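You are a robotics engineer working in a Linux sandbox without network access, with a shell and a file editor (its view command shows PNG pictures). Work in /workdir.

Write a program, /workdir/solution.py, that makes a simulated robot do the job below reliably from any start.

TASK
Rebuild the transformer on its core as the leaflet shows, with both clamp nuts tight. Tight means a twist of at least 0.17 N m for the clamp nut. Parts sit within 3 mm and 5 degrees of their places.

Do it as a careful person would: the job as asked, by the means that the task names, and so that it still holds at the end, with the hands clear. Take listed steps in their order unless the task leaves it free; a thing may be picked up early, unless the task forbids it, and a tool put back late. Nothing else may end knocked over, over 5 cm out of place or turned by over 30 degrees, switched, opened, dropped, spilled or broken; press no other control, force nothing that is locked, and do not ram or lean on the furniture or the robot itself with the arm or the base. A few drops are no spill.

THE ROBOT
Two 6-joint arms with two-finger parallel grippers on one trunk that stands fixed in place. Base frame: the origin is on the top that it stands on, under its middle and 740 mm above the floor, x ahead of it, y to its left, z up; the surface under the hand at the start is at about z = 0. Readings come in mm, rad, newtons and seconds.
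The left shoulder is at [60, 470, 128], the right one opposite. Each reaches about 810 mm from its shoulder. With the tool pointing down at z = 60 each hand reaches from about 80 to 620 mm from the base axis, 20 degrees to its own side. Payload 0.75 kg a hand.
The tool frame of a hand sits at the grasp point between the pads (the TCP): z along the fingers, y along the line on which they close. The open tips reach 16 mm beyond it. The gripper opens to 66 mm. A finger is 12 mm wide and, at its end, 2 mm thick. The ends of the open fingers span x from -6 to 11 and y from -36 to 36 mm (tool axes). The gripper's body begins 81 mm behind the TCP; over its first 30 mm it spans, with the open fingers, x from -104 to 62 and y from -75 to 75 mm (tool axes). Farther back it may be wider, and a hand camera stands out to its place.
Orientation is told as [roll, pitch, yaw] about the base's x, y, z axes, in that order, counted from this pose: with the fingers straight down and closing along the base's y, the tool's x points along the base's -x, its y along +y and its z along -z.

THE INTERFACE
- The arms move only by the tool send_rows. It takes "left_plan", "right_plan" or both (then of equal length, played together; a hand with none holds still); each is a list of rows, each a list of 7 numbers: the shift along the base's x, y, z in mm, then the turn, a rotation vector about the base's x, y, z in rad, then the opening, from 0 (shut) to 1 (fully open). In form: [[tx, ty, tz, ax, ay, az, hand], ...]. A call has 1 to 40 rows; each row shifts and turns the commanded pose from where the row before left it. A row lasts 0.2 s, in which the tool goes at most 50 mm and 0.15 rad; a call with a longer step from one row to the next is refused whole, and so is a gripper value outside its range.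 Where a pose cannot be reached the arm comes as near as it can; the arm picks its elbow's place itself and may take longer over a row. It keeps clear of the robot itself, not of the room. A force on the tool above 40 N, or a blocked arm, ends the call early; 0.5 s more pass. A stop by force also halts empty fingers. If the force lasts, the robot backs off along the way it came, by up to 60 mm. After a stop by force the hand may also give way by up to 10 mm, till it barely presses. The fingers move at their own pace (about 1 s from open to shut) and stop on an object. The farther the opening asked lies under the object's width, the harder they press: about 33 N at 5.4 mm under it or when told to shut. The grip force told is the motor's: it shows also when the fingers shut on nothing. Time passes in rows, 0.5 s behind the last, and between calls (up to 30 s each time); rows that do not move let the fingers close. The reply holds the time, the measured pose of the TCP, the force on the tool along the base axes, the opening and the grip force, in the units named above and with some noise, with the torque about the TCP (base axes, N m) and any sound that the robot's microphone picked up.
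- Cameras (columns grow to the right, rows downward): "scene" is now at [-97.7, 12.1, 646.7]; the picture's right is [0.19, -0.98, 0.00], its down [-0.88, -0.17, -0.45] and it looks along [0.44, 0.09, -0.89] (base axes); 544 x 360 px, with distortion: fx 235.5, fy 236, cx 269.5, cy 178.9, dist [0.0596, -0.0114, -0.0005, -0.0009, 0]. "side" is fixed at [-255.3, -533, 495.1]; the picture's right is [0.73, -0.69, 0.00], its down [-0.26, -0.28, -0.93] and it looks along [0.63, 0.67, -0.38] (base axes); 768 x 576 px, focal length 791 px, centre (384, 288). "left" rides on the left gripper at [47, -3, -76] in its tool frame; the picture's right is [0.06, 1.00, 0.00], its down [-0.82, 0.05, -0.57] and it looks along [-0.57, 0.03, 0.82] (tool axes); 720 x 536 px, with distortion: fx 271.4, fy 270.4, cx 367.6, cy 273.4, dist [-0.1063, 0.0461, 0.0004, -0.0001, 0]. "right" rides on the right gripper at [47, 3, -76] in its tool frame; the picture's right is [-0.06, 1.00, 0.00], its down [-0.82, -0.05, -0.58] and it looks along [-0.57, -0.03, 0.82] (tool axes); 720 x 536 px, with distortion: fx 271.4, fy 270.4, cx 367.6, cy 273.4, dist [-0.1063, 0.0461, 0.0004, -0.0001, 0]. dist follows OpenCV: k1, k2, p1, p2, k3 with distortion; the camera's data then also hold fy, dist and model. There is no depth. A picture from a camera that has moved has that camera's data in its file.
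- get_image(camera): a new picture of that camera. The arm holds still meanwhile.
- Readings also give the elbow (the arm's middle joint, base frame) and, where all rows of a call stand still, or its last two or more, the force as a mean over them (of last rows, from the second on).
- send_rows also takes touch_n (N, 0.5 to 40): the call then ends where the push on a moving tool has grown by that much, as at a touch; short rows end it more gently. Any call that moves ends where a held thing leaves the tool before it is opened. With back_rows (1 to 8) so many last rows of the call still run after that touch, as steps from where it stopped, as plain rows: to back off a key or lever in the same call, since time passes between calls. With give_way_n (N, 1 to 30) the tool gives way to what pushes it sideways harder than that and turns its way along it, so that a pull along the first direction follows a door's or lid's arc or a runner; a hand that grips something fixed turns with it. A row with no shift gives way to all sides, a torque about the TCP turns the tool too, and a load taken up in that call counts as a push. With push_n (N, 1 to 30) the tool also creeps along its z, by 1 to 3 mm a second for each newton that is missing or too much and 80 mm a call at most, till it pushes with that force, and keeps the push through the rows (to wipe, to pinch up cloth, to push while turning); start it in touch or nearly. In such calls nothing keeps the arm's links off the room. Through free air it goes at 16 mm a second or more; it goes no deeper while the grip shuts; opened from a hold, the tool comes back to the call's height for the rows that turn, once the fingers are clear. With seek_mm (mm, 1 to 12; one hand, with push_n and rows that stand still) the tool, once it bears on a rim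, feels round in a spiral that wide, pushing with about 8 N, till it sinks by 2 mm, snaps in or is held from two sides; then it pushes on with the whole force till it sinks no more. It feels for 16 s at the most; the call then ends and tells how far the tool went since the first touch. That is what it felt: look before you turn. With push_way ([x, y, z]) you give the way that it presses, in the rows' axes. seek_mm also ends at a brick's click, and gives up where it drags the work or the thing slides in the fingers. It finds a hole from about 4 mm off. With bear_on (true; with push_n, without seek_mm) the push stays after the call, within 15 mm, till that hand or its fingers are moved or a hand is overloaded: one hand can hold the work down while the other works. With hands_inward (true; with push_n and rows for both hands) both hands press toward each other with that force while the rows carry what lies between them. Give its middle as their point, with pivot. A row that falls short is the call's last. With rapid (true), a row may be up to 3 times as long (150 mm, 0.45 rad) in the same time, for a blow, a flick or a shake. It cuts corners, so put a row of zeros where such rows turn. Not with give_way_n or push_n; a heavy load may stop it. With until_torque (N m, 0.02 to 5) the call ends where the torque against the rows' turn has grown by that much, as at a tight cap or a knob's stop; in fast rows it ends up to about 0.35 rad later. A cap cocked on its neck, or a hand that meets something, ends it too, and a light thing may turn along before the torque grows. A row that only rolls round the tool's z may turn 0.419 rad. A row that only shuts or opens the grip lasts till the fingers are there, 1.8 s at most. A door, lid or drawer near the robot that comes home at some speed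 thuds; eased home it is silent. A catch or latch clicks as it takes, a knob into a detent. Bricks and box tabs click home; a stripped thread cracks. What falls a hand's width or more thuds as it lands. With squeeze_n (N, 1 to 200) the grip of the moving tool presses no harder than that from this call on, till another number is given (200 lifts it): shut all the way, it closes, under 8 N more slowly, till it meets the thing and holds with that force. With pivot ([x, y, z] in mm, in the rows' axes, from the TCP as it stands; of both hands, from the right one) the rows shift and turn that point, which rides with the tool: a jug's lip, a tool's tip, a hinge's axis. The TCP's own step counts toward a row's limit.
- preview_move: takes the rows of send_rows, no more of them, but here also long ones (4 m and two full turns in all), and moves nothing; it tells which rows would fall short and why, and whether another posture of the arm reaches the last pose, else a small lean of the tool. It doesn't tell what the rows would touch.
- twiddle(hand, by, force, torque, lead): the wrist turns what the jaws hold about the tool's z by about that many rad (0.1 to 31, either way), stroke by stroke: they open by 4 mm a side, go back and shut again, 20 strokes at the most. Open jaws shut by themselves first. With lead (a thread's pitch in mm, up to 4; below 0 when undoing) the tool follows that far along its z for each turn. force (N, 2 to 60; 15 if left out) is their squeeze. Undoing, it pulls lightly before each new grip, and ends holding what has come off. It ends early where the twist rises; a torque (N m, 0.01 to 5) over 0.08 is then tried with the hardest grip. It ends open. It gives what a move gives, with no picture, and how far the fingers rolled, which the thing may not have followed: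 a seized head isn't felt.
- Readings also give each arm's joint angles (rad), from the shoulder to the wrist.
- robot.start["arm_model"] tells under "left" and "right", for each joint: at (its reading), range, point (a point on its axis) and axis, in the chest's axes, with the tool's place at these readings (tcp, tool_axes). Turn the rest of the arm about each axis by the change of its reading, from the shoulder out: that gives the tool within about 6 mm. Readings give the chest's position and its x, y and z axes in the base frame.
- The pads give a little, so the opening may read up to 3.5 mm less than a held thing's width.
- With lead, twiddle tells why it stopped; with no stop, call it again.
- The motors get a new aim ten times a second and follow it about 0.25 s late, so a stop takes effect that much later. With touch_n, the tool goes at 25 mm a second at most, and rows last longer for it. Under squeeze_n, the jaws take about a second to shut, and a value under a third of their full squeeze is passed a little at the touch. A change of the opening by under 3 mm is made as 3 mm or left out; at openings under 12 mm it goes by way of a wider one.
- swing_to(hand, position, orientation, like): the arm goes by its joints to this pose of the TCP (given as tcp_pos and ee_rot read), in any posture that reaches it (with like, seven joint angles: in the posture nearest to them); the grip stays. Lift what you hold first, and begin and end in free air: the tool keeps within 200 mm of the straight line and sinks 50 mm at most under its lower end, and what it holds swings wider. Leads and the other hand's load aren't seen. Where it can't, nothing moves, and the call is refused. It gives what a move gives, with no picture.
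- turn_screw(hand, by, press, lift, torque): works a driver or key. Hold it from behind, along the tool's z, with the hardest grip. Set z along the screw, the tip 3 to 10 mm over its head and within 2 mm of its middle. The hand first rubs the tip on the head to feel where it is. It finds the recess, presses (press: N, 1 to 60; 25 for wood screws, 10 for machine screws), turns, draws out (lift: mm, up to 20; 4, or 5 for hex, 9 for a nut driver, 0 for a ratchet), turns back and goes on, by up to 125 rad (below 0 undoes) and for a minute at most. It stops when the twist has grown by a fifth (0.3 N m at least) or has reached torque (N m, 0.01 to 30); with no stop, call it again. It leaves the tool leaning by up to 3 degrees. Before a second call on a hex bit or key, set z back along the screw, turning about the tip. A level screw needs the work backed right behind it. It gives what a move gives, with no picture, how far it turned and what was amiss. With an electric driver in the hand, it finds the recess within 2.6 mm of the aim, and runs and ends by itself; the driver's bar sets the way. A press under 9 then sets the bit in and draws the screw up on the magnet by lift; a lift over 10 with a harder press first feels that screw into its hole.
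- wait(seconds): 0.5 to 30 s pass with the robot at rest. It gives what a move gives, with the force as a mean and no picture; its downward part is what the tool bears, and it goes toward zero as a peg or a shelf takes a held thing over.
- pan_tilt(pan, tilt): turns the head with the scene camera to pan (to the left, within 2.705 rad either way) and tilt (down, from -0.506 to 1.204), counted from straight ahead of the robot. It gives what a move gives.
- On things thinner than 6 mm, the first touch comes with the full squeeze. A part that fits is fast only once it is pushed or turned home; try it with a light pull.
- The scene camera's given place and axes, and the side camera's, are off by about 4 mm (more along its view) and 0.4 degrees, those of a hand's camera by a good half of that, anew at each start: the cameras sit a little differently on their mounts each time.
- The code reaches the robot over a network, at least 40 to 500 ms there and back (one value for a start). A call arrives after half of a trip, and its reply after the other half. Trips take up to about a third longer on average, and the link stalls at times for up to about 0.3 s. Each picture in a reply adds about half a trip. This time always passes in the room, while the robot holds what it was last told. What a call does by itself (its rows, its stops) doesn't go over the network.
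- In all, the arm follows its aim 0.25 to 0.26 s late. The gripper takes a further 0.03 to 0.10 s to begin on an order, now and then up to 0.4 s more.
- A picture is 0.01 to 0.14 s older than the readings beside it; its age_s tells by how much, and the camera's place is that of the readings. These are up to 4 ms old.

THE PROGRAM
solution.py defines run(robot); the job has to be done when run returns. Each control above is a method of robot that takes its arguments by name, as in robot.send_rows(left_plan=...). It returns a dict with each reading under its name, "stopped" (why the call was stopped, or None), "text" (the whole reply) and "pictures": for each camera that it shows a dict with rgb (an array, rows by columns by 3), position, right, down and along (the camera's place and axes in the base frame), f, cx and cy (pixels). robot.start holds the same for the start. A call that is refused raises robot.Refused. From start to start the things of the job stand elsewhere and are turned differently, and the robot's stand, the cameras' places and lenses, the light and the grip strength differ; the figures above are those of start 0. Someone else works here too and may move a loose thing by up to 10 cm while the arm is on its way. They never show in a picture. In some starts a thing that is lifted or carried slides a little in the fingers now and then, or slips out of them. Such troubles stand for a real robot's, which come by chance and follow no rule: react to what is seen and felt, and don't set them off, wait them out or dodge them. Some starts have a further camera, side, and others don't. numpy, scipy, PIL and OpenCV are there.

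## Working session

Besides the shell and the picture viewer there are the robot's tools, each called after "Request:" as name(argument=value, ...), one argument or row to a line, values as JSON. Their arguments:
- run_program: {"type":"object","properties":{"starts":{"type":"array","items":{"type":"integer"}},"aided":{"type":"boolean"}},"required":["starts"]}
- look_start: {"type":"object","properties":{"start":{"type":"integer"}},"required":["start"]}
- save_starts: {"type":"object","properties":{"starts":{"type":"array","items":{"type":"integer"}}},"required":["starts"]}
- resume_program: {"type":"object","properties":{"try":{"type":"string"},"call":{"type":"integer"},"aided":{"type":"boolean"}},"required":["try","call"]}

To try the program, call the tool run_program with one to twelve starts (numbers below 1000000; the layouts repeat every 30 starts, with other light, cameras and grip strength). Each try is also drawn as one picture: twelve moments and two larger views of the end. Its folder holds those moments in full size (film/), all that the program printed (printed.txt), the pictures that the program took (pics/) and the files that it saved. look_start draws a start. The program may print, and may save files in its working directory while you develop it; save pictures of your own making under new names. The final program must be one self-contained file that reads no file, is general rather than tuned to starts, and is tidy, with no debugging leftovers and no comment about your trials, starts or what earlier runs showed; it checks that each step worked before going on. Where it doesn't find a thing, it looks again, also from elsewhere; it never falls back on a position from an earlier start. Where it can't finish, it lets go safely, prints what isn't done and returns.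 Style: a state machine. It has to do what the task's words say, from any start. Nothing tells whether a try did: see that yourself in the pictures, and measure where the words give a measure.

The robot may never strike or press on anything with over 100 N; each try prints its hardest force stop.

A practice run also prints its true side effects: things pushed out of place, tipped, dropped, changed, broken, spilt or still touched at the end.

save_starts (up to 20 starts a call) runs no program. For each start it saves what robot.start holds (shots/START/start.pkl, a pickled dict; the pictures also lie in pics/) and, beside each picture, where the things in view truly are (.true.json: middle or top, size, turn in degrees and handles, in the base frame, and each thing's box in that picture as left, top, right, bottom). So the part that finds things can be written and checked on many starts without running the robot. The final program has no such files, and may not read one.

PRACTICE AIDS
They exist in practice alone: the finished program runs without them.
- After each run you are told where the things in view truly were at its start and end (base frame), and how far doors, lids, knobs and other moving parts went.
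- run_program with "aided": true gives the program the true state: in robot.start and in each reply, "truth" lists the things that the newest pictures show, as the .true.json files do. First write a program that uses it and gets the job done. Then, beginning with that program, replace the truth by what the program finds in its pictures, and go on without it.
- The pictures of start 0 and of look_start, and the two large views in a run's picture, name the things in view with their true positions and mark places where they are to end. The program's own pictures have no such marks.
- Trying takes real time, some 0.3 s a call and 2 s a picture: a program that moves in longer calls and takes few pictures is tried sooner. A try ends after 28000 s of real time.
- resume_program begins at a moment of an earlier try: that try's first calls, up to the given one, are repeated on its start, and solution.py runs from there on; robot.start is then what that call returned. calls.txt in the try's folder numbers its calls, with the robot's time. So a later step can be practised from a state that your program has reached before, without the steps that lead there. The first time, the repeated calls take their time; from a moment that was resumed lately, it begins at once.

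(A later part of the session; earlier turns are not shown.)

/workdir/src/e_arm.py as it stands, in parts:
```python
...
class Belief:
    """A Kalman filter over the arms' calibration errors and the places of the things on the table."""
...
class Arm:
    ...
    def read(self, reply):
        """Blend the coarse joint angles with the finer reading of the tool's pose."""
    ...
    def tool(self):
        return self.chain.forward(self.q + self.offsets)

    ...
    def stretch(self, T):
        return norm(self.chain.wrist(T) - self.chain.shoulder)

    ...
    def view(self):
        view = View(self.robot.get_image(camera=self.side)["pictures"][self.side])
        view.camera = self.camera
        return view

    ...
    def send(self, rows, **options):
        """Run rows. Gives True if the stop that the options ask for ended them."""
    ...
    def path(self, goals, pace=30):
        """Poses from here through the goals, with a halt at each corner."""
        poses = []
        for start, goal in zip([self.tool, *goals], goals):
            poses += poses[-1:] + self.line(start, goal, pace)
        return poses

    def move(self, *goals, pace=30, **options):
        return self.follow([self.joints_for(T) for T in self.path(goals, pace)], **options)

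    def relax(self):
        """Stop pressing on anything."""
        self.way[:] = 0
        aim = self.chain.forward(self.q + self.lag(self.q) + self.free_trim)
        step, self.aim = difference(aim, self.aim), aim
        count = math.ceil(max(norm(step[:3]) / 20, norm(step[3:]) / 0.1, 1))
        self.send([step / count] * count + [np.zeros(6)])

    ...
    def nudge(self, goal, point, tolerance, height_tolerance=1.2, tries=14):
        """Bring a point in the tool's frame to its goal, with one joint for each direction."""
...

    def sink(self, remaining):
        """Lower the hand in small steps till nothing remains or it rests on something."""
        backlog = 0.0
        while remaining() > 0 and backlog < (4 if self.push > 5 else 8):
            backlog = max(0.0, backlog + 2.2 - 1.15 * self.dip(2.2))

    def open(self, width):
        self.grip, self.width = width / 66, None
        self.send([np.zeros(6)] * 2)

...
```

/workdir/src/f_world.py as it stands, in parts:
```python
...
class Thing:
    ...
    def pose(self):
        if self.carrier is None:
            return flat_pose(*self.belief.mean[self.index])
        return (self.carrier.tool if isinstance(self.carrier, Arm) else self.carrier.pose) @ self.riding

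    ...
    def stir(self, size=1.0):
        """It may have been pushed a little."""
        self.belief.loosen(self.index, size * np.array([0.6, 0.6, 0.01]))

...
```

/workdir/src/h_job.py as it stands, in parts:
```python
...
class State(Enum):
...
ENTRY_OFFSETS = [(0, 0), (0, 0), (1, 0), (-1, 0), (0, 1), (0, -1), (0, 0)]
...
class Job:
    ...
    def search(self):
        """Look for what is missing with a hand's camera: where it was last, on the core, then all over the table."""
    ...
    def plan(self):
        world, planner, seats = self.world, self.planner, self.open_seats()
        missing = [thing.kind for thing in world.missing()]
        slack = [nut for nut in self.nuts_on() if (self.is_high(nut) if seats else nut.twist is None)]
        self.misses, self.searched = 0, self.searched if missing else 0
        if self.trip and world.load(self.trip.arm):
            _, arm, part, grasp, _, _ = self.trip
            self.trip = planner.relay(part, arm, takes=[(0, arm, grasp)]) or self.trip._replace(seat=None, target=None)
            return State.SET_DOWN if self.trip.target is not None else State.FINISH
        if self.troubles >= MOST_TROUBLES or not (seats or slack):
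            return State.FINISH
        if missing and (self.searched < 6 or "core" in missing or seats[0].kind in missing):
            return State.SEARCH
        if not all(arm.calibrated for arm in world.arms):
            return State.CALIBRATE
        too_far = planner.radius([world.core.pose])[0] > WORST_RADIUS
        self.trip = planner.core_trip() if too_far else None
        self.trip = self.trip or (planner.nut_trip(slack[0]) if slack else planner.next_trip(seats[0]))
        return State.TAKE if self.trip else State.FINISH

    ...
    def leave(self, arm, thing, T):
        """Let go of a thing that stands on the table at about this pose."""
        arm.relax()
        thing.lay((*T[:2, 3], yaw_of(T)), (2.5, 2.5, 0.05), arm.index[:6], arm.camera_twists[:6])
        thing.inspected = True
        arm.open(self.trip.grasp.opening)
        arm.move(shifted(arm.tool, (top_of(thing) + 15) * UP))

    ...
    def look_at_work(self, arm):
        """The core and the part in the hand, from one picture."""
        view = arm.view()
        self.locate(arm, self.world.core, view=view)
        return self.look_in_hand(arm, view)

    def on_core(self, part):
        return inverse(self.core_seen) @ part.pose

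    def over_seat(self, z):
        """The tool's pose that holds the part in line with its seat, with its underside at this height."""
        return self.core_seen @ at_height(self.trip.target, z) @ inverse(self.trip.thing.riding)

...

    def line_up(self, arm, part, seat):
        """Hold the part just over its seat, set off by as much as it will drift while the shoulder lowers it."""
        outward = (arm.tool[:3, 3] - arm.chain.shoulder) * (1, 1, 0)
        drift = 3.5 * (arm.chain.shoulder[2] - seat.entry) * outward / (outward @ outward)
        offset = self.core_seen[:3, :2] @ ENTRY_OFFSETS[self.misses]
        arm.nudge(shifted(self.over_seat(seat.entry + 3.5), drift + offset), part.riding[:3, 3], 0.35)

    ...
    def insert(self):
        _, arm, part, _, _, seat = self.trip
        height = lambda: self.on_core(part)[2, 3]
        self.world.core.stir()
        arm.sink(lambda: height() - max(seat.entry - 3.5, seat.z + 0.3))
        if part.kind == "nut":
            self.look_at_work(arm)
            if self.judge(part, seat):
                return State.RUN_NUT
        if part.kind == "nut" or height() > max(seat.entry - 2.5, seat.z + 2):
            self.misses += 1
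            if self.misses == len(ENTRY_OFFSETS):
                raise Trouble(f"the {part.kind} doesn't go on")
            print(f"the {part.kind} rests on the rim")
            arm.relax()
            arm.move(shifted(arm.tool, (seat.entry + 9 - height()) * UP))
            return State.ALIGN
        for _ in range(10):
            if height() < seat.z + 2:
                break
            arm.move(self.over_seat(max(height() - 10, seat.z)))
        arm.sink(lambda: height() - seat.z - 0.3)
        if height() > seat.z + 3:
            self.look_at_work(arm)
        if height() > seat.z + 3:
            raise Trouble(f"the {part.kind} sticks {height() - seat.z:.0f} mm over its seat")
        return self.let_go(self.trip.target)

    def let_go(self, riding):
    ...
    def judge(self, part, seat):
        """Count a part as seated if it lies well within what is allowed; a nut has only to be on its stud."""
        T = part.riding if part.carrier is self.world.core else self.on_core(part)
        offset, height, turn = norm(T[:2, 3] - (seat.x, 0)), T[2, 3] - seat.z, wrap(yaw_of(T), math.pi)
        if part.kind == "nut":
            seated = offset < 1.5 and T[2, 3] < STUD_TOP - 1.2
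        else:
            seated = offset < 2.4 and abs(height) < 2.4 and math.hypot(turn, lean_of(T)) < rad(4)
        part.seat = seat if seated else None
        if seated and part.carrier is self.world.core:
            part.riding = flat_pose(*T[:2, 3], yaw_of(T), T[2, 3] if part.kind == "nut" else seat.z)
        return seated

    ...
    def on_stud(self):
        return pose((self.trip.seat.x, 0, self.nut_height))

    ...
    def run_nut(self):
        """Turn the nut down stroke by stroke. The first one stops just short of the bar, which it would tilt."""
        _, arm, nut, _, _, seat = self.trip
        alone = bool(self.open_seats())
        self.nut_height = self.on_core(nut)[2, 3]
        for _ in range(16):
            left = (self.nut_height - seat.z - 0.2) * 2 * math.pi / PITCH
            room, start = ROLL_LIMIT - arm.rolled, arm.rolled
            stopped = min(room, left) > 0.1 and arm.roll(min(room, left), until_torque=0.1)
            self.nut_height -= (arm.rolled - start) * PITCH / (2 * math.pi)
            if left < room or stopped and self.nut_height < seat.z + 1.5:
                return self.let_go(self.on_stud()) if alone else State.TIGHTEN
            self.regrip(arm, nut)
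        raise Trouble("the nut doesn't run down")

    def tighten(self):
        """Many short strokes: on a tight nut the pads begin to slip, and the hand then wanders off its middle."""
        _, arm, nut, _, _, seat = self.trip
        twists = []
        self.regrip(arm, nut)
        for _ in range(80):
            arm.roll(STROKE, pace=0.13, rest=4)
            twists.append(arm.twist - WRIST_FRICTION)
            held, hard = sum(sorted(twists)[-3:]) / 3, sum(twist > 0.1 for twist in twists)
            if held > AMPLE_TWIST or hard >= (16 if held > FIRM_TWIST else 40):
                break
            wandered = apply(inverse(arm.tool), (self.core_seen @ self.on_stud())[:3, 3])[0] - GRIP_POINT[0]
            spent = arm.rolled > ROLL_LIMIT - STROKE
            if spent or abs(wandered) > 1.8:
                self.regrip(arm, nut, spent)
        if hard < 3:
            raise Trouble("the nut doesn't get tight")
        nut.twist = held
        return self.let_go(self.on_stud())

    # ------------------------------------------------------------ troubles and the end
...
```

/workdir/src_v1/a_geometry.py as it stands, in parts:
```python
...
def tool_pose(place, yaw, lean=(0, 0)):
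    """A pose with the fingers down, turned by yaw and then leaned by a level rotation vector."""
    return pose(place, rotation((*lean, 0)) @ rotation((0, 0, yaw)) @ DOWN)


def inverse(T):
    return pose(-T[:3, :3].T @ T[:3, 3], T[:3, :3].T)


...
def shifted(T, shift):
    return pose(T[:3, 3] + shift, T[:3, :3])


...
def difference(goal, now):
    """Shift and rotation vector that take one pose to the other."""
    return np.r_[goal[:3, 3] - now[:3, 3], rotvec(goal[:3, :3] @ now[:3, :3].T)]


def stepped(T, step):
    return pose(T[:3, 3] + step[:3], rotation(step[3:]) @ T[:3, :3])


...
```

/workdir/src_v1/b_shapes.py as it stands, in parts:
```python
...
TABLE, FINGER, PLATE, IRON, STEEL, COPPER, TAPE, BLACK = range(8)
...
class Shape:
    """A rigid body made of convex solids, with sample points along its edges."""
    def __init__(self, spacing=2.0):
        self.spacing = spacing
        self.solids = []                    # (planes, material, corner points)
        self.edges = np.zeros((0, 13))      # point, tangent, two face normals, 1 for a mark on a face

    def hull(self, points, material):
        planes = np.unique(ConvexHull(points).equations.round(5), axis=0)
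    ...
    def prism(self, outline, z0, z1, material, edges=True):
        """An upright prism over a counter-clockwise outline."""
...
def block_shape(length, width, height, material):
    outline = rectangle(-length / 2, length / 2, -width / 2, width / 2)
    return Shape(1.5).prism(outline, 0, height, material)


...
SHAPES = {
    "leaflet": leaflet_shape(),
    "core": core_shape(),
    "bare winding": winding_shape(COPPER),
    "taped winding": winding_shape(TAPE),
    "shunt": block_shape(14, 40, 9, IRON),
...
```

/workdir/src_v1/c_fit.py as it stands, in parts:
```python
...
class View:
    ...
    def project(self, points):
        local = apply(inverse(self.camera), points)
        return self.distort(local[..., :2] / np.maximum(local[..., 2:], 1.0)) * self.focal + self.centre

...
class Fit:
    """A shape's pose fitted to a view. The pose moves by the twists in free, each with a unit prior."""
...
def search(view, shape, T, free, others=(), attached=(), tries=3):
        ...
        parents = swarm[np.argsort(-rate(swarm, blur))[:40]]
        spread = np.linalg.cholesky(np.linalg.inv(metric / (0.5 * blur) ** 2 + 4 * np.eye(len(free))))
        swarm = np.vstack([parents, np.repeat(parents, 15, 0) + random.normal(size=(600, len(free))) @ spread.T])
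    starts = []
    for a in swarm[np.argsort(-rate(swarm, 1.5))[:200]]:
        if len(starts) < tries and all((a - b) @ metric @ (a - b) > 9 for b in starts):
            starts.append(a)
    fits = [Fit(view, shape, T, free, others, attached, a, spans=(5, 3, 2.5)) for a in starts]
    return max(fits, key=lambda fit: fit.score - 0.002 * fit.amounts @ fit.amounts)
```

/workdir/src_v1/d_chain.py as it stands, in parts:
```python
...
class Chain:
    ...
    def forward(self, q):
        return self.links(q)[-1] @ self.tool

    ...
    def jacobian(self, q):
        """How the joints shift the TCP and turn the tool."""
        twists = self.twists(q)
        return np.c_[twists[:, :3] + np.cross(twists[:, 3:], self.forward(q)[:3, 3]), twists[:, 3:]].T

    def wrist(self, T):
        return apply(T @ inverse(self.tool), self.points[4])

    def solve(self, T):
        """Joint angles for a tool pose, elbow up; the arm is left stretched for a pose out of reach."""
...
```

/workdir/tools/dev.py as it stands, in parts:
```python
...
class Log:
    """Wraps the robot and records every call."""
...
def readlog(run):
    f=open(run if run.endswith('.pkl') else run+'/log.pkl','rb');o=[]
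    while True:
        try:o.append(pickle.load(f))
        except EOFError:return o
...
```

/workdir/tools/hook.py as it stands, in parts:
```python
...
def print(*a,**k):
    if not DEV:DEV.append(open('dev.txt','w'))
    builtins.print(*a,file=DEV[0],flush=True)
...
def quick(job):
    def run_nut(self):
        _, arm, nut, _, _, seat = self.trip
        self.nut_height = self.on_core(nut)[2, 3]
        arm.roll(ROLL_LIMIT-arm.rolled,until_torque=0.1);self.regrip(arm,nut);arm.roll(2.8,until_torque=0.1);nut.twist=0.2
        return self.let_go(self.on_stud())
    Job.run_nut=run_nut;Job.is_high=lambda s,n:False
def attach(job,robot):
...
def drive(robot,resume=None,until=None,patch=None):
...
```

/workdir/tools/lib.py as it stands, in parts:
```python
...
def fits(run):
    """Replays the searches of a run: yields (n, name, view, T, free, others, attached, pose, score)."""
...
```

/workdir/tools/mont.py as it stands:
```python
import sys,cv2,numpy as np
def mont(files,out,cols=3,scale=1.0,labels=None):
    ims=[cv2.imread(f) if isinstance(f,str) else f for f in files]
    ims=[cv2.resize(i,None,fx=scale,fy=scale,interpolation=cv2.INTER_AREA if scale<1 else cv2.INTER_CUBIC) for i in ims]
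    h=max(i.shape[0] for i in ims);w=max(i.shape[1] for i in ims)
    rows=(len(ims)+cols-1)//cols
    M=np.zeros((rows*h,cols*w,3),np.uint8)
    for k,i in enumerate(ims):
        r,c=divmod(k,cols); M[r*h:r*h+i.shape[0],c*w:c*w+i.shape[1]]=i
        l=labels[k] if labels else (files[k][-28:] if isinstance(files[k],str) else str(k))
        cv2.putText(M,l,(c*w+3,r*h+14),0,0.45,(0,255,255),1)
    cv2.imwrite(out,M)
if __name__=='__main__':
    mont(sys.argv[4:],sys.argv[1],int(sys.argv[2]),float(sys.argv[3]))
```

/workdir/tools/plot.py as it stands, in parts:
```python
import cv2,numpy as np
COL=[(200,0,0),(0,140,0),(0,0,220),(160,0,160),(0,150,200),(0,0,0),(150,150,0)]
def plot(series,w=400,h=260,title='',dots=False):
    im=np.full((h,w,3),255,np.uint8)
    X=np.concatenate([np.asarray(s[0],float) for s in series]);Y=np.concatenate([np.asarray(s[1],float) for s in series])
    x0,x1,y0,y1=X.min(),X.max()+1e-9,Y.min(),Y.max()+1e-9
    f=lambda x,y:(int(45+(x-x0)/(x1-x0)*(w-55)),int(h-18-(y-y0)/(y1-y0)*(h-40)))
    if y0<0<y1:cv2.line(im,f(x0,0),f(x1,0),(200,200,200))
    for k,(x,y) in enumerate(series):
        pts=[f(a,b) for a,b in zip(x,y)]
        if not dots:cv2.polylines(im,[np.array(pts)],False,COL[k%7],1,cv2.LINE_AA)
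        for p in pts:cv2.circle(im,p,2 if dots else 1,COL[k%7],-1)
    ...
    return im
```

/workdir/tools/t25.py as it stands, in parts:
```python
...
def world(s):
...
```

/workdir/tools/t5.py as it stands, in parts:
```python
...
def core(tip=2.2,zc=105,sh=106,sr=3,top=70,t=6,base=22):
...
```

```bash
cd /workdir && cat > tools/t44.py <<'E'
import sys; sys.path.insert(0,'/workdir/tools')
from lib import *
from plot import *
np.set_printoptions(suppress=True,linewidth=200,precision=1)
def series(run,h):
    L=readlog('runs/'+run);st=L[0][2]
    class R: start=st
    arm=Arm(R,h,Belief());ch=arm.chain;aim=arm.aim;o=[]
    for i,(k,kw,r) in enumerate(L):
        if k!='send_rows' or h+'_plan' not in kw: continue
        if r['stopped']: break
        for row in kw[h+'_plan']: aim=stepped(aim,np.array(row[:6]))
        arm.read(r);q=arm.q;J=ch.jacobian(q);J[:3]/=1000
        tau=-J.T@np.r_[r[h+'_force'],r[h+'_wrist_torque']]
        o.append((i,q,ch.solve(aim),tau,aim,norm(np.array(kw[h+'_plan'])[:,:3],axis=1).sum(),r[h+'_opening']))
    return ch,o
if __name__=='__main__':
  ims=[]
  for run,h in(('027_start2','right'),('027_start5','left')):
    ch,o=series(run,h);Q=np.array([x[1] for x in o]);A=np.array([x[2] for x in o]);T=np.array([x[3] for x in o])
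    reach=np.array([(ch.wrist(ch.forward(q))-ch.shoulder) for q in Q]);rr=norm(reach[:,:2],axis=1)/500
    E=np.zeros_like(Q)
    for j in range(6):
        X=np.c_[T[:,j],np.ones(len(Q)),np.cos(Q[:,1]),np.sin(Q[:,1]),np.cos(Q[:,1]+Q[:,2]),np.sin(Q[:,1]+Q[:,2])];y=(A-Q)[:,j]
        w=np.ones(len(y))
        for _ in range(10):
            c=np.linalg.lstsq(X*w[:,None],y*w,rcond=None)[0];e=X@c-y;w=1/np.sqrt(1+(e/0.002)**2)
        E[:,j]=e;print(run,j,'Kp %.0f'%(1/c[0]),'rms %.1f'%(1000*e.std()))
    D=np.array([difference(ch.forward(a+e),ch.forward(a)) for a,e in zip(A,E)])
    ims.append(np.hstack([plot([(T[:,j],1000*(A-Q)[:,j])],dots=True,title='lead vs tau %d'%j) for j in(1,2,4)]+[plot([(1000*E[:,2],1000*E[:,4]),(1000*E[:,2],1000*E[:,1])],dots=True,title='res elbow vs wrist, shoulder')]))
    if h=='right':
        for x,e,d in zip(o,E,D):
            if 84<=x[0]<=107:print(x[0],1000*e,d[:3],1000*d[3:])
  cv2.imwrite('view/a.png',np.vstack(ims))
E
python tools/t44.py
```

```text
027_start2 0 Kp 986 rms 2.2
027_start2 1 Kp 234 rms 12.8
027_start2 2 Kp 1422 rms 9.2
027_start2 3 Kp 523 rms 2.4
027_start2 4 Kp 1532 rms 6.9
027_start2 5 Kp 75 rms 3.2
84 [-2.1 -8.   6.3 -8.2 -6.5  5.9] [ 2.4 -1.3  2.4] [  3.1 -10.9  -7.4]
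85 [ -1.8  -8.5   9.6  -4.7 -13.3   4.6] [ 2.  -0.3  1.7] [ 8.3 -9.9 -6.2]
86 [ -0.8 -11.5  11.4  -4.5 -16.4   4.1] [1.6 0.2 2.7] [ 12.  -11.9  -4.9]
87 [  3.6  -6.   13.   -4.6 -11.6   4.1] [-1.1  0.  -0.7] [ 1.7 -6.1 -0.4]
88 [ 3.7 17.2 12.9 -3.1 -7.4  3. ] [ -2.   -0.8 -13.1] [-21.2   8.7   0.8]
89 [ 5.4 10.3 10.9 -2.7 -5.   4.1] [-2.8 -0.2 -8.9] [-15.4   5.9   1.4]
90 [ 4.6 14.7  4.5 -2.9  2.2  3.3] [-2.4 -0.5 -9.3] [-20.    8.3   1.5]
92 [ 3.3 -2.1  4.6 -1.3 -3.9  0.8] [-1.4  0.6 -0.3] [ 0.6 -1.8  2.6]
93 [  2.7  -3.5   7.2  -1.6 -12.3   0.9] [-0.5  1.3 -0.2] [ 6.7 -5.7  1.6]
94 [  0.9  -6.7   6.6  -0.2 -10.6   0.5] [-0.   0.9  1.6] [ 9.1 -5.5  0.2]
95 [ 0.8 -8.7 -0.1  0.6 -0.4  0.8] [-0.3  0.5  4.7] [ 8.3 -4.1 -0.1]
96 [ 0.2 17.9  1.4  0.1 -1.4  0.8] [ -0.3  -0.2 -10. ] [-15.5   9.   -0.6]
97 [ 0.9 18.1  3.  -1.6 -4.7  1.5] [ -0.1   0.1 -10.6] [-15.1   6.9  -0.6]
98 [ 1.4 -3.8  2.6 -1.3 -6.4  0.8] [-0.   0.9  1.3] [ 5.9 -4.9  0.5]
99 [ 0.9 -4.3  3.5 -1.8 -5.6  0.7] [0.1 0.4 1.3] [ 4.7 -4.8  0.2]
100 [ 0.8 -2.4  4.  -2.  -6.1  1. ] [0.2 0.3 0.1] [ 2.9 -3.9 -0.2]
101 [  0.1  -5.3  14.8  -2.3 -16.3   0.6] [ 0.3 -0.2 -1.6] [ 4.7 -5.3 -0.6]
102 [  0.2 -12.8  10.5   0.3 -11.4   1.5] [-0.   0.3  3.7] [12.  -6.5 -1.6]
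103 [  0.6 -18.1   8.7   1.   -6.4   1.4] [-0.5  0.1  7. ] [14.1 -6.9 -1.1]
104 [-0.7 23.9 -5.9  0.2  8.3 -1.8] [ -0.2  -1.  -11.1] [-22.8  13.    1.2]
105 [ 2.8 23.6  0.8 -3.1  0.3 -1. ] [ -1.4  -0.7 -12.9] [-23.    9.5   4.3]
106 [ 2.5  2.8 -7.6 -1.8  2.2  4.9] [-0.2  1.7  0.8] [ 1.4 -2.6 -2. ]
107 [ 2.  10.6 -5.1 -1.9  0.9  4.3] [-0.4  0.8 -4.1] [-6.5  1.7 -1.9]
027_start5 0 Kp 422 rms 3.2
027_start5 1 Kp 263 rms 11.9
027_start5 2 Kp 4141 rms 8.3
027_start5 3 Kp -750 rms 4.2
027_start5 4 Kp -4532 rms 6.8
027_start5 5 Kp 70 rms 4.5
```

View /workdir/view/a.png

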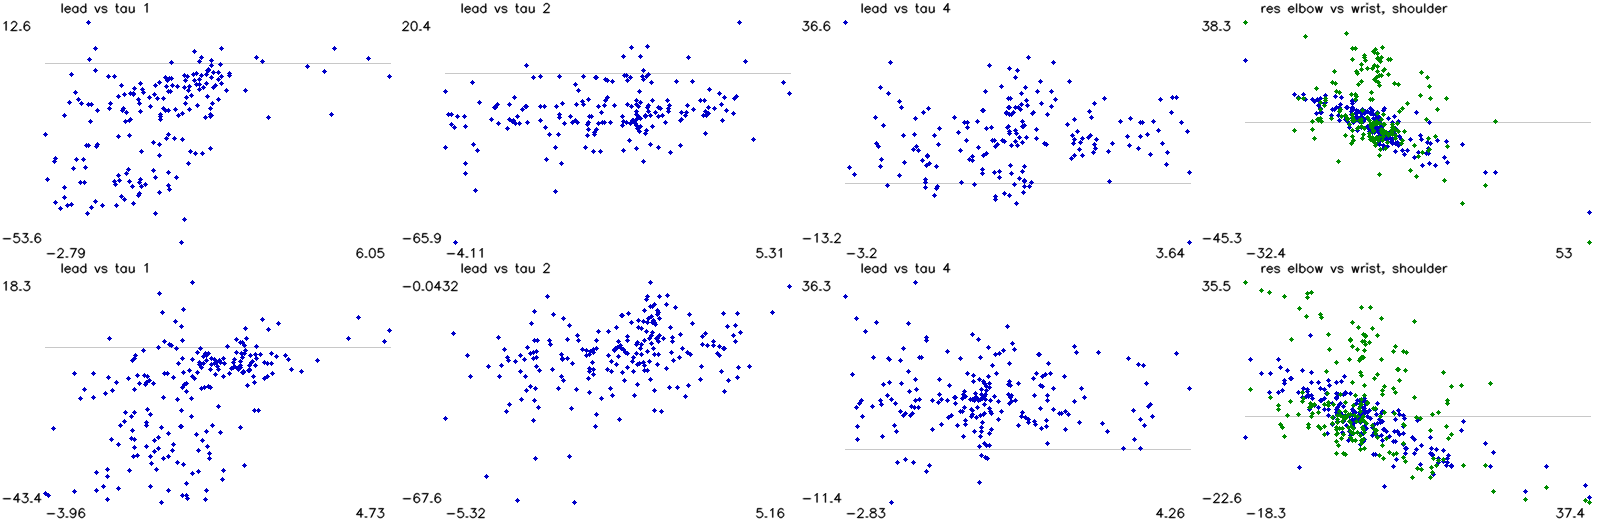

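```bash
cd /workdir && cat > solution.py <<'E'
import sys; sys.path.insert(0,'/workdir/tools')
from lib import *
np.set_printoptions(suppress=True,linewidth=220,precision=0)
def run(robot):
    robot=Log(robot);arm=Arm(robot,'right',Belief());ch=arm.chain;f=open('dev.txt','w')
    def go(R,z):
        p=ch.shoulder[:2]+R*np.array([0.6,0.8]);arm.move(tool_pose((*p,z+12),0.9));arm.move(tool_pose((*p,z),0.9))
    def seq(name,dq,n,wig=0,rest=1,parts=2):
        out=[];q0=arm.q.copy();p0=arm.tool[:3,3]
        for k in range(n):
            a=ch.solve(arm.aim);rows=[]
            for s in range(1,parts+1):
                b=a+np.array(dq)/1000*s/parts
                if wig and s==1:b[5]+=wig
                T=ch.forward(b);rows.append(difference(T,arm.aim));arm.aim=T
            arm.send(rows+[np.zeros(6)]*rest);d=arm.tool[:3,3]-p0
            out.append([*((arm.q-q0)*1000)[[1,2,4]],10*(d[:2]@[.6,.8]),10*d[2]])
        print(name,'stretch %.0f'%arm.stretch(arm.tool),file=f);print(np.array(out).T,file=f,flush=True)
    for R in (527,):
        go(R,120);seq('shoulder 4',(0,4,0,0,0,0),16)
        go(R,120);seq('shoulder 4 rest5',(0,4,0,0,0,0),16,rest=5)
        go(R,120);seq('shoulder 4 wig .03',(0,4,0,0,0,0),16,wig=0.03)
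        go(R,120);seq('shoulder 4 wig .012',(0,4,0,0,0,0),16,wig=0.012)
        go(R,120);seq('shoulder 8',(0,8,0,0,0,0),10)
        go(R,120);seq('shoulder 12 one row',(0,12,0,0,0,0),8,parts=1)
        go(R,120);seq('wrist 1.5',(0,0,0,0,1.5,0),20)
        go(R,120);seq('wrist 1.5 wig',(0,0,0,0,1.5,0),20,wig=0.03)
E
```

```text
(no output)
```

Request:
run_program(
  starts=[5],
)

```text
start 5: the program ran to its end; ended at 216 s after 138 calls; force stops 0; side effects: none; picture: runs/028_start5/film.png
truly, at the start (base frame, mm): transformer core middle [391.0, 15.0, 53.0], turned 81.0 degrees; bare winding middle [419.0, 222.0, 10.0], turned 86.0 degrees; taped winding middle [202.0, -103.0, 10.0], turned -105.0 degrees; iron yoke middle [290.0, 232.0, 8.0], turned 137.0 degrees; clamp bar middle [523.0, 203.0, 5.0], turned 93.0 degrees; small iron shunt middle [284.0, -103.0, 5.0], turned 82.0 degrees; small iron shunt middle [358.0, -303.0, 5.0], turned 152.0 degrees; clamp nut middle [223.0, 62.0, 7.0], turned -82.0 degrees; clamp nut middle [419.0, -242.0, 7.0], turned -168.0 degrees; leaflet middle [605.0, -137.0, 133.0], turned -87.0 degrees
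truly, at the end (base frame, mm): transformer core middle [391.0, 15.0, 53.0], turned 81.0 degrees; bare winding middle [419.0, 222.0, 10.0], turned 86.0 degrees; taped winding middle [202.0, -103.0, 10.0], turned -105.0 degrees; iron yoke middle [290.0, 232.0, 8.0], turned 137.0 degrees; clamp bar middle [523.0, 203.0, 5.0], turned 93.0 degrees; small iron shunt middle [284.0, -103.0, 5.0], turned 82.0 degrees; small iron shunt middle [358.0, -303.0, 5.0], turned 152.0 degrees; clamp nut middle [223.0, 62.0, 7.0], turned -82.0 degrees; clamp nut middle [419.0, -242.0, 7.0], turned -168.0 degrees; leaflet middle [605.0, -137.0, 133.0], turned -87.0 degrees
```

```bash
cd /workdir && cat runs/028_start5/dev.txt
```

```text
shoulder 4 stretch 560
[[   0.    2.    9.    9.   14.   15.   24.   28.   35.   36.   42.   45.   49.   52.   54.   56.]
 [  -0.    1.    1.    1.   -0.    1.    3.    1.   -0.   -0.   -1.   -1.   -0.   -2.   -2.    2.]
 [  -6.   -7.   -5.   -4.   -3.  -10.   -7.   -7.   -4.   -8.   -6.   -6.   -4.   -5.   -5.  -11.]
 [  12.   12.    6.    6.    5.   17.    3.    9.    5.   11.    8.    7.    1.    7.    5.    7.]
 [  -1.  -15.  -50.  -51.  -72.  -82. -137. -149. -180. -187. -219. -235. -254. -268. -278. -303.]]
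shoulder 4 rest5 stretch 561
[[  -1.   -2.   -3.   -4.   -4.   -4.   -4.   -3.    4.    5.    6.   19.   20.   21.   22.   26.]
 [  -2.   -5.   -6.    1.   -2.   -3.   -3.   -4.   -5.   -3.   -1.   -6.   -6.   -5.    4.    8.]
 [   0.   -0.   -3.  -13.   -0.   -0.   -3.   -4.   -2.  -11.  -11.    2.   -1.   -7.  -14.  -10.]
 [   3.   12.   18.   24.    5.    7.   15.   16.   14.   26.   21.    4.    9.   19.   13.   -7.]
 [   9.   26.   30.   14.   28.   29.   28.   25.   -4.  -21.  -31.  -84.  -86.  -99. -128. -159.]]
shoulder 4 wig .03 stretch 565
[[  -1.   -1.   -2.   -2.   -2.   -3.   -3.   -2.   -2.    1.    4.   14.   17.   20.   28.   28.]
 [  -0.    0.    1.   -1.   -4.   -3.   -3.   -4.   -3.   -1.    2.    3.    2.    2.   -1.   -1.]
 [   0.    0.    1.    1.   -3.    1.    4.   -1.   -1.   -1.   -4.    1.    2.   -2.    0.   -4.]
 [  -0.   -1.   -3.   -0.   15.    3.   -1.   10.    9.    4.    5.  -12.  -11.   -3.   -5.    5.]
 [   4.    6.   10.   14.   24.   24.   24.   21.   18.   -4.  -24.  -84.  -95. -108. -144. -147.]]
shoulder 4 wig .012 stretch 565
[[  -0.   -2.   -2.   -3.   -3.   -4.   -4.   -4.   -4.    3.    4.    9.   14.   18.   19.   25.]
 [  -1.   -0.   -1.   -2.    1.    1.    2.    2.    2.    1.   -0.   -0.    1.   -1.    0.    2.]
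 [   1.    3.    3.    2.   -5.   -5.    1.    1.   -3.   -0.   -4.   -5.   -1.   -3.   -2.   -2.]
 [  -1.   -4.   -4.   -0.    9.    9.   -5.   -5.    2.   -4.    7.    8.   -3.    4.   -1.   -9.]
 [   4.   10.   15.   19.   14.   14.   15.   14.   12.  -19.  -22.  -49.  -76.  -92. -100. -137.]]
shoulder 8 stretch 564
[[  -3.   -3.   -3.   -4.   -4.   -4.    3.   10.   13.   19.]
 [   2.    2.    7.   13.   13.   16.   17.   17.   17.   17.]
 [  -1.   -3.   -6.  -12.   -6.  -10.  -10.   -6.  -10.   -8.]
 [  -2.    4.   -2.   -3.  -16.  -15.  -18.  -27.  -21.  -28.]
 [  10.   12.   -2.  -19.  -18.  -26.  -65. -103. -121. -152.]]
shoulder 12 one row stretch 564
[[  -1.   -0.   14.   24.   36.   47.   56.   69.]
 [  -3.   -5.   -7.  -10.   -9.   -8.   -5.   -4.]
 [   2.    3.    1.   -1.    1.   -3.   -2.   -4.]
 [   3.    5.   11.   18.    9.    9.   -1.   -7.]
 [  17.   18.  -54.  -99. -163. -224. -280. -349.]]
wrist 1.5 stretch 564
[[ -1.  -1.  -2.  -3.  -4.  -4.  -4.  -5.  -6.  -6.  -6.  -7.  -7.  -7.  -8.  -8.  -9.  -9.  -9.  -9.]
 [ -0.   0.   1.   1.   1.  -4.  -5.  -5.  -5.  -6.  -3.  -2.  -1.   6.   6.  -0.   0.  -1.  -2.  -2.]
 [  0.   0.   0.   1.   0.   8.   9.   9.   8.   9.   9.   9.   9.   9.  13.  21.  20.  21.  21.  21.]
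 [ -0.  -1.  -2.  -2.  -1.  -7.  -5.  -4.  -4.  -2.  -9. -11. -12. -27. -36. -38. -37. -35. -35. -33.]
 [  5.   7.  10.  16.  20.  34.  38.  44.  47.  50.  42.  42.  43.  24.  30.  47.  51.  54.  56.  58.]]
wrist 1.5 wig stretch 566
[[ -1.  -2.  -2.  -2.  -2.  -2.  -2.  -3.  -2.  -2.  -3.  -3.  -3.  -4.  -4.  -4.  -3.  -4.  -3.  -3.]
 [ -6.  -6. -10. -10. -12. -11. -12. -11. -10. -10.  -9.  -9. -11. -14. -22. -22. -18. -17. -11. -10.]
 [  5.  12.  15.  15.  16.  12.  18.  19.  23.  24.  26.  23.  25.  32.  39.  37.  34.  34.  33.  32.]
 [  3. -11.  -8.  -6.  -5.   1.  -8. -12. -23. -25. -31. -24. -24. -32. -28. -24. -27. -28. -41. -41.]
 [ 21.  26.  38.  41.  45.  44.  46.  53.  43.  44.  47.  48.  55.  63.  90.  88.  75.  74.  53.  49.]]
```

```bash
cd /workdir && cat > tools/sub.py <<'E'
def sub(path,old,new):
    path='/workdir/'+path
    s=open(path).read(); assert s.count(old)==1,(path,old,s.count(old)); open(path,'w').write(s.replace(old,new))
def cut(path,a,b,new):
    path='/workdir/'+path
    s=open(path).read(); assert s.count(a)==1,(a,s.count(a)); i=s.index(a);j=s.index(b,i); open(path,'w').write(s[:i]+new+s[j:])
E
python - <<'E'
import sys; sys.path.insert(0,'/workdir/tools')
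from sub import *
p='src/c_fit.py'
sub(p,'''    return max(fits, key=lambda fit: fit.score - 0.002 * fit.amounts @ fit.amounts)
''','''    merit = lambda fit: fit.score - 0.002 * fit.amounts @ fit.amounts
    if shape.repeat is not None:            # a stripe may have been taken for the edge
        best = max(fits, key=merit)
        step = np.linalg.solve(metric + np.eye(len(free)), J @ (
            view.project(points + best.pose[:3, :3] @ shape.repeat) - view.project(points)).ravel() / len(points))
        fits += [Fit(view, shape, T, free, others, attached, best.amounts + side * step, (3, 2.5)) for side in (1, -1)]
    return max(fits, key=merit)
''')
p='src/b_shapes.py'
sub(p,'''        self.edges = np.zeros((0, 13))      # point, tangent, two face normals, 1 for a mark on a face
''','''        self.edges = np.zeros((0, 13))      # point, tangent, two face normals, 1 for a mark on a face
        self.repeat = None                  # the shift by which the stripes of laminated iron repeat
''')
sub(p,'''    return Shape(1.5).prism(outline, 0, height, material)
''','''    shape = Shape(1.5).prism(outline, 0, height, material)
    shape.repeat = np.array([0, 4, 0]) if material == IRON else None
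    return shape
''')
p='src/e_arm.py'
sub(p,'''    def sink(self, remaining):
        """Lower the hand in small steps till nothing remains or it rests on something."""
        backlog = 0.0
        while remaining() > 0 and backlog < (4 if self.push > 5 else 8):
''','''    def sink(self, remaining, steer=lambda: None):
        """Lower the hand in small steps till nothing remains or it rests on something."""
        backlog = 0.0
        while remaining() > 0 and backlog < (4 if self.push > 5 else 8):
            steer()
''')
p='src/h_job.py'
cut(p,"    def line_up(self","        if part.kind == \"nut\":\n            self.look_at_work",'''    def centre(self, tolerance, offset=(0, 0)):
        """Bring the part in line with its seat, at whatever height it is."""
        _, arm, part, _, _, _ = self.trip
        goal = shifted(self.over_seat(self.on_core(part)[2, 3]), self.core_seen[:3, :2] @ offset)
        arm.nudge(goal, part.riding[:3, 3], tolerance, math.inf, 8)

    def align(self):
        _, arm, part, _, _, seat = self.trip
        self.look_at_work(arm)
        arm.move(self.over_seat(seat.entry + 7))
        arm.nudge(self.over_seat(seat.entry + 4), part.riding[:3, 3], 0.6)
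        self.look_at_work(arm)
        return State.INSERT

    def insert(self):
        _, arm, part, _, _, seat = self.trip
        height = lambda: self.on_core(part)[2, 3]
        self.world.core.stir()
        arm.sink(lambda: height() - max(seat.entry - 3.5, seat.z + 0.3),
                 lambda: height() > seat.entry + 0.8 and self.centre(0.4, ENTRY_OFFSETS[self.misses]))
''')
sub(p,'''        return self.let_go(self.trip.target)
''','''        arm.relax()
        if part.kind in ("shunt", "yoke"):
            self.centre(0.6)
        return self.let_go(self.trip.target)
''')
sub(p,'''        _, arm, part, grasp, _, _ = self.trip
        arm.relax()
        part.carrier''','''        _, arm, part, grasp, _, _ = self.trip
        part.carrier''')
sub(p,'''                return self.let_go(self.on_stud()) if alone else State.TIGHTEN
''','''                arm.relax()
                return self.let_go(self.on_stud()) if alone else State.TIGHTEN
''')
sub(p,'''        nut.twist = held
''','''        nut.twist = held
        arm.relax()
''')
sub(p,"seated = offset < 2.4 and","seated = offset < 2.1 and")
sub('tools/hook.py',"nut.twist=0.2\n","nut.twist=0.2;arm.relax()\n")
sub('tools/hook.py',"Job.is_high=lambda s,n:False","Job.is_high=lambda s,n:False;lib.MOST_TROUBLES=6")
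E
cat > tools/t45.py <<'E'
import sys; sys.path.insert(0,'/workdir/tools')
from lib import *
np.set_printoptions(suppress=True,linewidth=200,precision=1)
for run in('027_start2','027_start5','027_start1'):
  for n,name,v,T,free,o,a,P,sc in fits(run):
    if name in('yoke','shunt'):
        f=search(v,SHAPES[name],T,free,o,a)
        if abs(f.score-sc)>0.02 or f.score<0.55:print(run,n,name,round(sc,2),round(f.score,2),(inverse(P)@f.pose)[:3,3])
E
python tools/t45.py
cat > solution.py <<'E'
import sys; sys.path.insert(0,'/workdir/tools')
from hook import *
def run(robot):
    drive(robot,patch=quick)
E
```

```text
027_start2 44 shunt 0.46 0.46 [0. 0. 0.]
027_start2 46 shunt 0.53 0.53 [0. 0. 0.]
027_start2 48 shunt 0.46 0.46 [0. 0. 0.]
027_start2 56 shunt 0.49 0.49 [0. 0. 0.]
027_start2 66 shunt 0.49 0.49 [0. 0. 0.]
027_start2 78 yoke 0.4 0.55 [ 0.1 -3.9  0. ]
027_start2 79 yoke 0.36 0.56 [-0.  -4.   0.1]
027_start2 80 yoke 0.43 0.53 [-0.  -4.   0.1]
027_start2 81 yoke 0.38 0.55 [-0.  -3.9  0.2]
027_start5 61 shunt 0.53 0.53 [0. 0. 0.]
027_start5 63 shunt 0.54 0.54 [0. 0. 0.]
027_start5 81 yoke 0.5 0.5 [0. 0. 0.]
027_start1 36 shunt 0.53 0.53 [ 0.  0. -0.]
027_start1 50 shunt 0.53 0.53 [ 0.  0. -0.]
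027_start1 61 shunt 0.53 0.53 [0. 0. 0.]
```

```bash
cd /workdir && wc -l src/*.py tools/*.py && cat solution.py && cat tools/hook.py
```

```text
   101 src/a_geometry.py
   198 src/b_shapes.py
   214 src/c_fit.py
   120 src/c_zfind.py
    63 src/d_chain.py
   262 src/e_arm.py
   149 src/f_world.py
   172 src/g_plan.py
   490 src/h_job.py
    32 tools/ba.py
    29 tools/common.py
    60 tools/dev.py
   112 tools/exp.py
    41 tools/gripexp.py
    75 tools/hook.py
    38 tools/lib.py
    14 tools/mont.py
    16 tools/nutexp.py
    14 tools/plot.py
     6 tools/sub.py
     9 tools/summ.py
    12 tools/t1.py
    22 tools/t10.py
    24 tools/t11.py
    22 tools/t12.py
    11 tools/t13.py
     9 tools/t14.py
    19 tools/t15.py
    13 tools/t16.py
    14 tools/t17.py
     9 tools/t18.py
    18 tools/t19.py
    19 tools/t2.py
    15 tools/t20.py
    21 tools/t21.py
    18 tools/t22.py
     9 tools/t23.py
     7 tools/t24.py
    29 tools/t25.py
     7 tools/t26.py
    20 tools/t27.py
    20 tools/t28.py
    36 tools/t3.py
    11 tools/t4.py
    11 tools/t40.py
    16 tools/t41.py
    14 tools/t42.py
    19 tools/t43.py
    34 tools/t44.py
     8 tools/t45.py
    37 tools/t5.py
    11 tools/t6.py
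    18 tools/t7.py
    33 tools/t8.py
    31 tools/t9.py
  2832 total
import sys; sys.path.insert(0,'/workdir/tools')
from hook import *
def run(robot):
    drive(robot,patch=quick)
"""Development wrapper: logs, overlays and checkpoints round the job."""
import lib,time
from lib import *
np.set_printoptions(suppress=True,linewidth=200,precision=2)
import builtins
DEV=[]
def print(*a,**k):
    if not DEV:DEV.append(open('dev.txt','w'))
    builtins.print(*a,file=DEV[0],flush=True)
def both(*a,**k):
    print('!!',*a);builtins.print('c%d'%G['robot'].n,*a)
lib.print=both
K=np.array([1,1,1,57.3,57.3,57.3])
G=dict(n=0,robot=None,job=None,t0=time.time())
NAME={id(s):k for k,s in SHAPES.items()}
_search=lib.search
def search(view,shape,T,free,others=(),attached=(),**k):
    f=_search(view,shape,T,free,others,attached,**k);G['n']+=1
    name=NAME.get(id(shape)) or [k for k,s in SHAPES.items() if s.edges.shape==shape.edges.shape and s.solids[0][1]==shape.solids[0][1]+0] or 'fingers'
    if not isinstance(name,str):name=name[0]
    cv2.imwrite('v%03d_%s.jpg'%(G['n'],name.replace(' ','')),draw(view,[f]))
    pickle.dump((G['n'],G['robot'].n,name,view.camera,T,free,[(NAME.get(id(s),s),P) for s,P in others],[(NAME.get(id(s),s),P) for s,P in attached],f.pose,f.score),G['fits']);G['fits'].flush()
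    print('    v%03d c%d %s s%.2f n%d chi%.0f'%(G['n'],G['robot'].n,name,f.score,f.count,f.amounts@f.amounts),(difference(f.pose,T)*K).round(1))
    return f
lib.search=search
def wrapm(cls,name,after):
    fn=getattr(cls,name)
    def w(self,*a,**k):
        n=G['robot'].n;r=fn(self,*a,**k);after(self,r,G['robot'].n-n,*a,**k);return r
    setattr(cls,name,w)
F=lambda a:np.round(a.reply[a.side+'_force']).astype(int)
wrapm(Arm,'move',lambda a,r,n,*g,**k:print('    move',g[-1][:3,3].round().astype(int),'err',(difference(g[-1],a.tool)*K).round(1),'F',F(a),[e for e in extra(a.reply) if 'so far' not in e] or ''))
wrapm(Arm,'nudge',lambda a,r,n,g,p,*x,**k:print('    nudge',r,n,'calls',(apply(g,p)-apply(a.tool,p)).round(2),(difference(g,a.tool)*K)[3:].round(1)))
def tr(a):
    t=a.reply.get('truth') or []
    return ' '.join('%s %d/%d/%d'%(x['name'][-3:],x['centre'][2],x['yaw'],x['tilt']) for x in t if x['name'][-3:] in('nut','ore','bar') and x['centre'][2]>20)
wrapm(Job,'regrip',lambda j,r,n,a,nut,*x:print('    nut on core',j.on_core(nut)[:3,3].round(2)))
def off(a):
    j=G['job'];p=j.world.load(a)
    return (difference(j.on_core(p),j.trip.target)*K).round(1) if p and j.trip.seat and j.trip.target is not None else a.tool[:3,3].round(1)
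wrapm(Arm,'dip',lambda a,r,n,d:print('    dip %.1f'%r,off(a),'F',F(a)))
wrapm(Arm,'roll',lambda a,r,n,*x,**k:print('    roll',np.round(x,2),'STOP' if r else '','at %.2f'%a.rolled,a.tool[:3,3].round(1),'F',F(a),'tw %.2f lead %.3f'%(a.twist,abs(a.chain.solve(a.aim)[5]-a.q[5])),tr(a),'op',a.opening,[e for e in extra(a.reply) if 'so far' not in e and 'stopped in' not in e] or ''))
wrapm(Arm,'close',lambda a,r,n,w:print('    closed',a.opening,a.reply[a.side+'_finger_force']))
wrapm(Job,'look_at_work',lambda j,r,n,a:print('    part vs seat',off(a)))
wrapm(Job,'judge',lambda j,r,n,p,s:print('    judge',p.kind,r,(difference(p.riding if p.carrier is j.world.core else j.on_core(p),flat_pose(s.x,0,0,s.z))*K)[:3].round(1)))
def quick(job):
    def run_nut(self):
        _, arm, nut, _, _, seat = self.trip
        self.nut_height = self.on_core(nut)[2, 3]
        arm.roll(ROLL_LIMIT-arm.rolled,until_torque=0.1);self.regrip(arm,nut);arm.roll(2.8,until_torque=0.1);nut.twist=0.2;arm.relax()
        return self.let_go(self.on_stud())
    Job.run_nut=run_nut;Job.is_high=lambda s,n:False;lib.MOST_TROUBLES=6
def attach(job,robot):
    job.world.robot=robot
    for a in job.world.arms:a.robot=robot
def drive(robot,resume=None,until=None,patch=None):
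    robot=G['robot']=Log(robot);G['fits']=open('fits.pkl','wb')
    if resume:
        job,robot.n=pickle.load(open('/workdir/runs/%s.pkl'%resume,'rb'));attach(job,robot)
        for t in (job.world.leaflet,job.world.core,*job.world.parts):t.shape=SHAPES[t.kind];t.__dict__.setdefault('tight',False)
        for a in job.world.arms:a.read(robot.start);a.__dict__.setdefault('free_trim',np.zeros(6))
    else: job=Job(robot)
    G['job']=job
    if patch:patch(job)
    while job.state is not State.END and not (until and until(job)):
        t=job.trip
        if job.state.name not in('PLAN',):
            attach(job,None)
            for x in (job.world.leaflet,job.world.core,*job.world.parts):x.shape=None
            st=job.world.stand;pickle.dump((job,robot.n),open('ck%d_%s.pkl'%(robot.n,job.state.name),'wb'));attach(job,robot)
            for x in (job.world.leaflet,job.world.core,*job.world.parts):x.shape=SHAPES[x.kind]
        print('==',job.state.name,'call',robot.n,'%.0fs'%(time.time()-G['t0']),'t=%.0f'%max(a.reply['t'] for a in job.world.arms),(t.arm.side,t.thing.kind,t.thing.pose[:2,3].round(),'lean %.0f'%np.degrees(lean_of(t.grasp.pose)),'seat' if t.seat else t.target[:2,3].round(),'%.1f'%t.cost) if job.state.name=='TAKE' else '')
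        job.advance()
    job.report();builtins.print('real %.0f s'%(time.time()-G['t0']))
    return job
```

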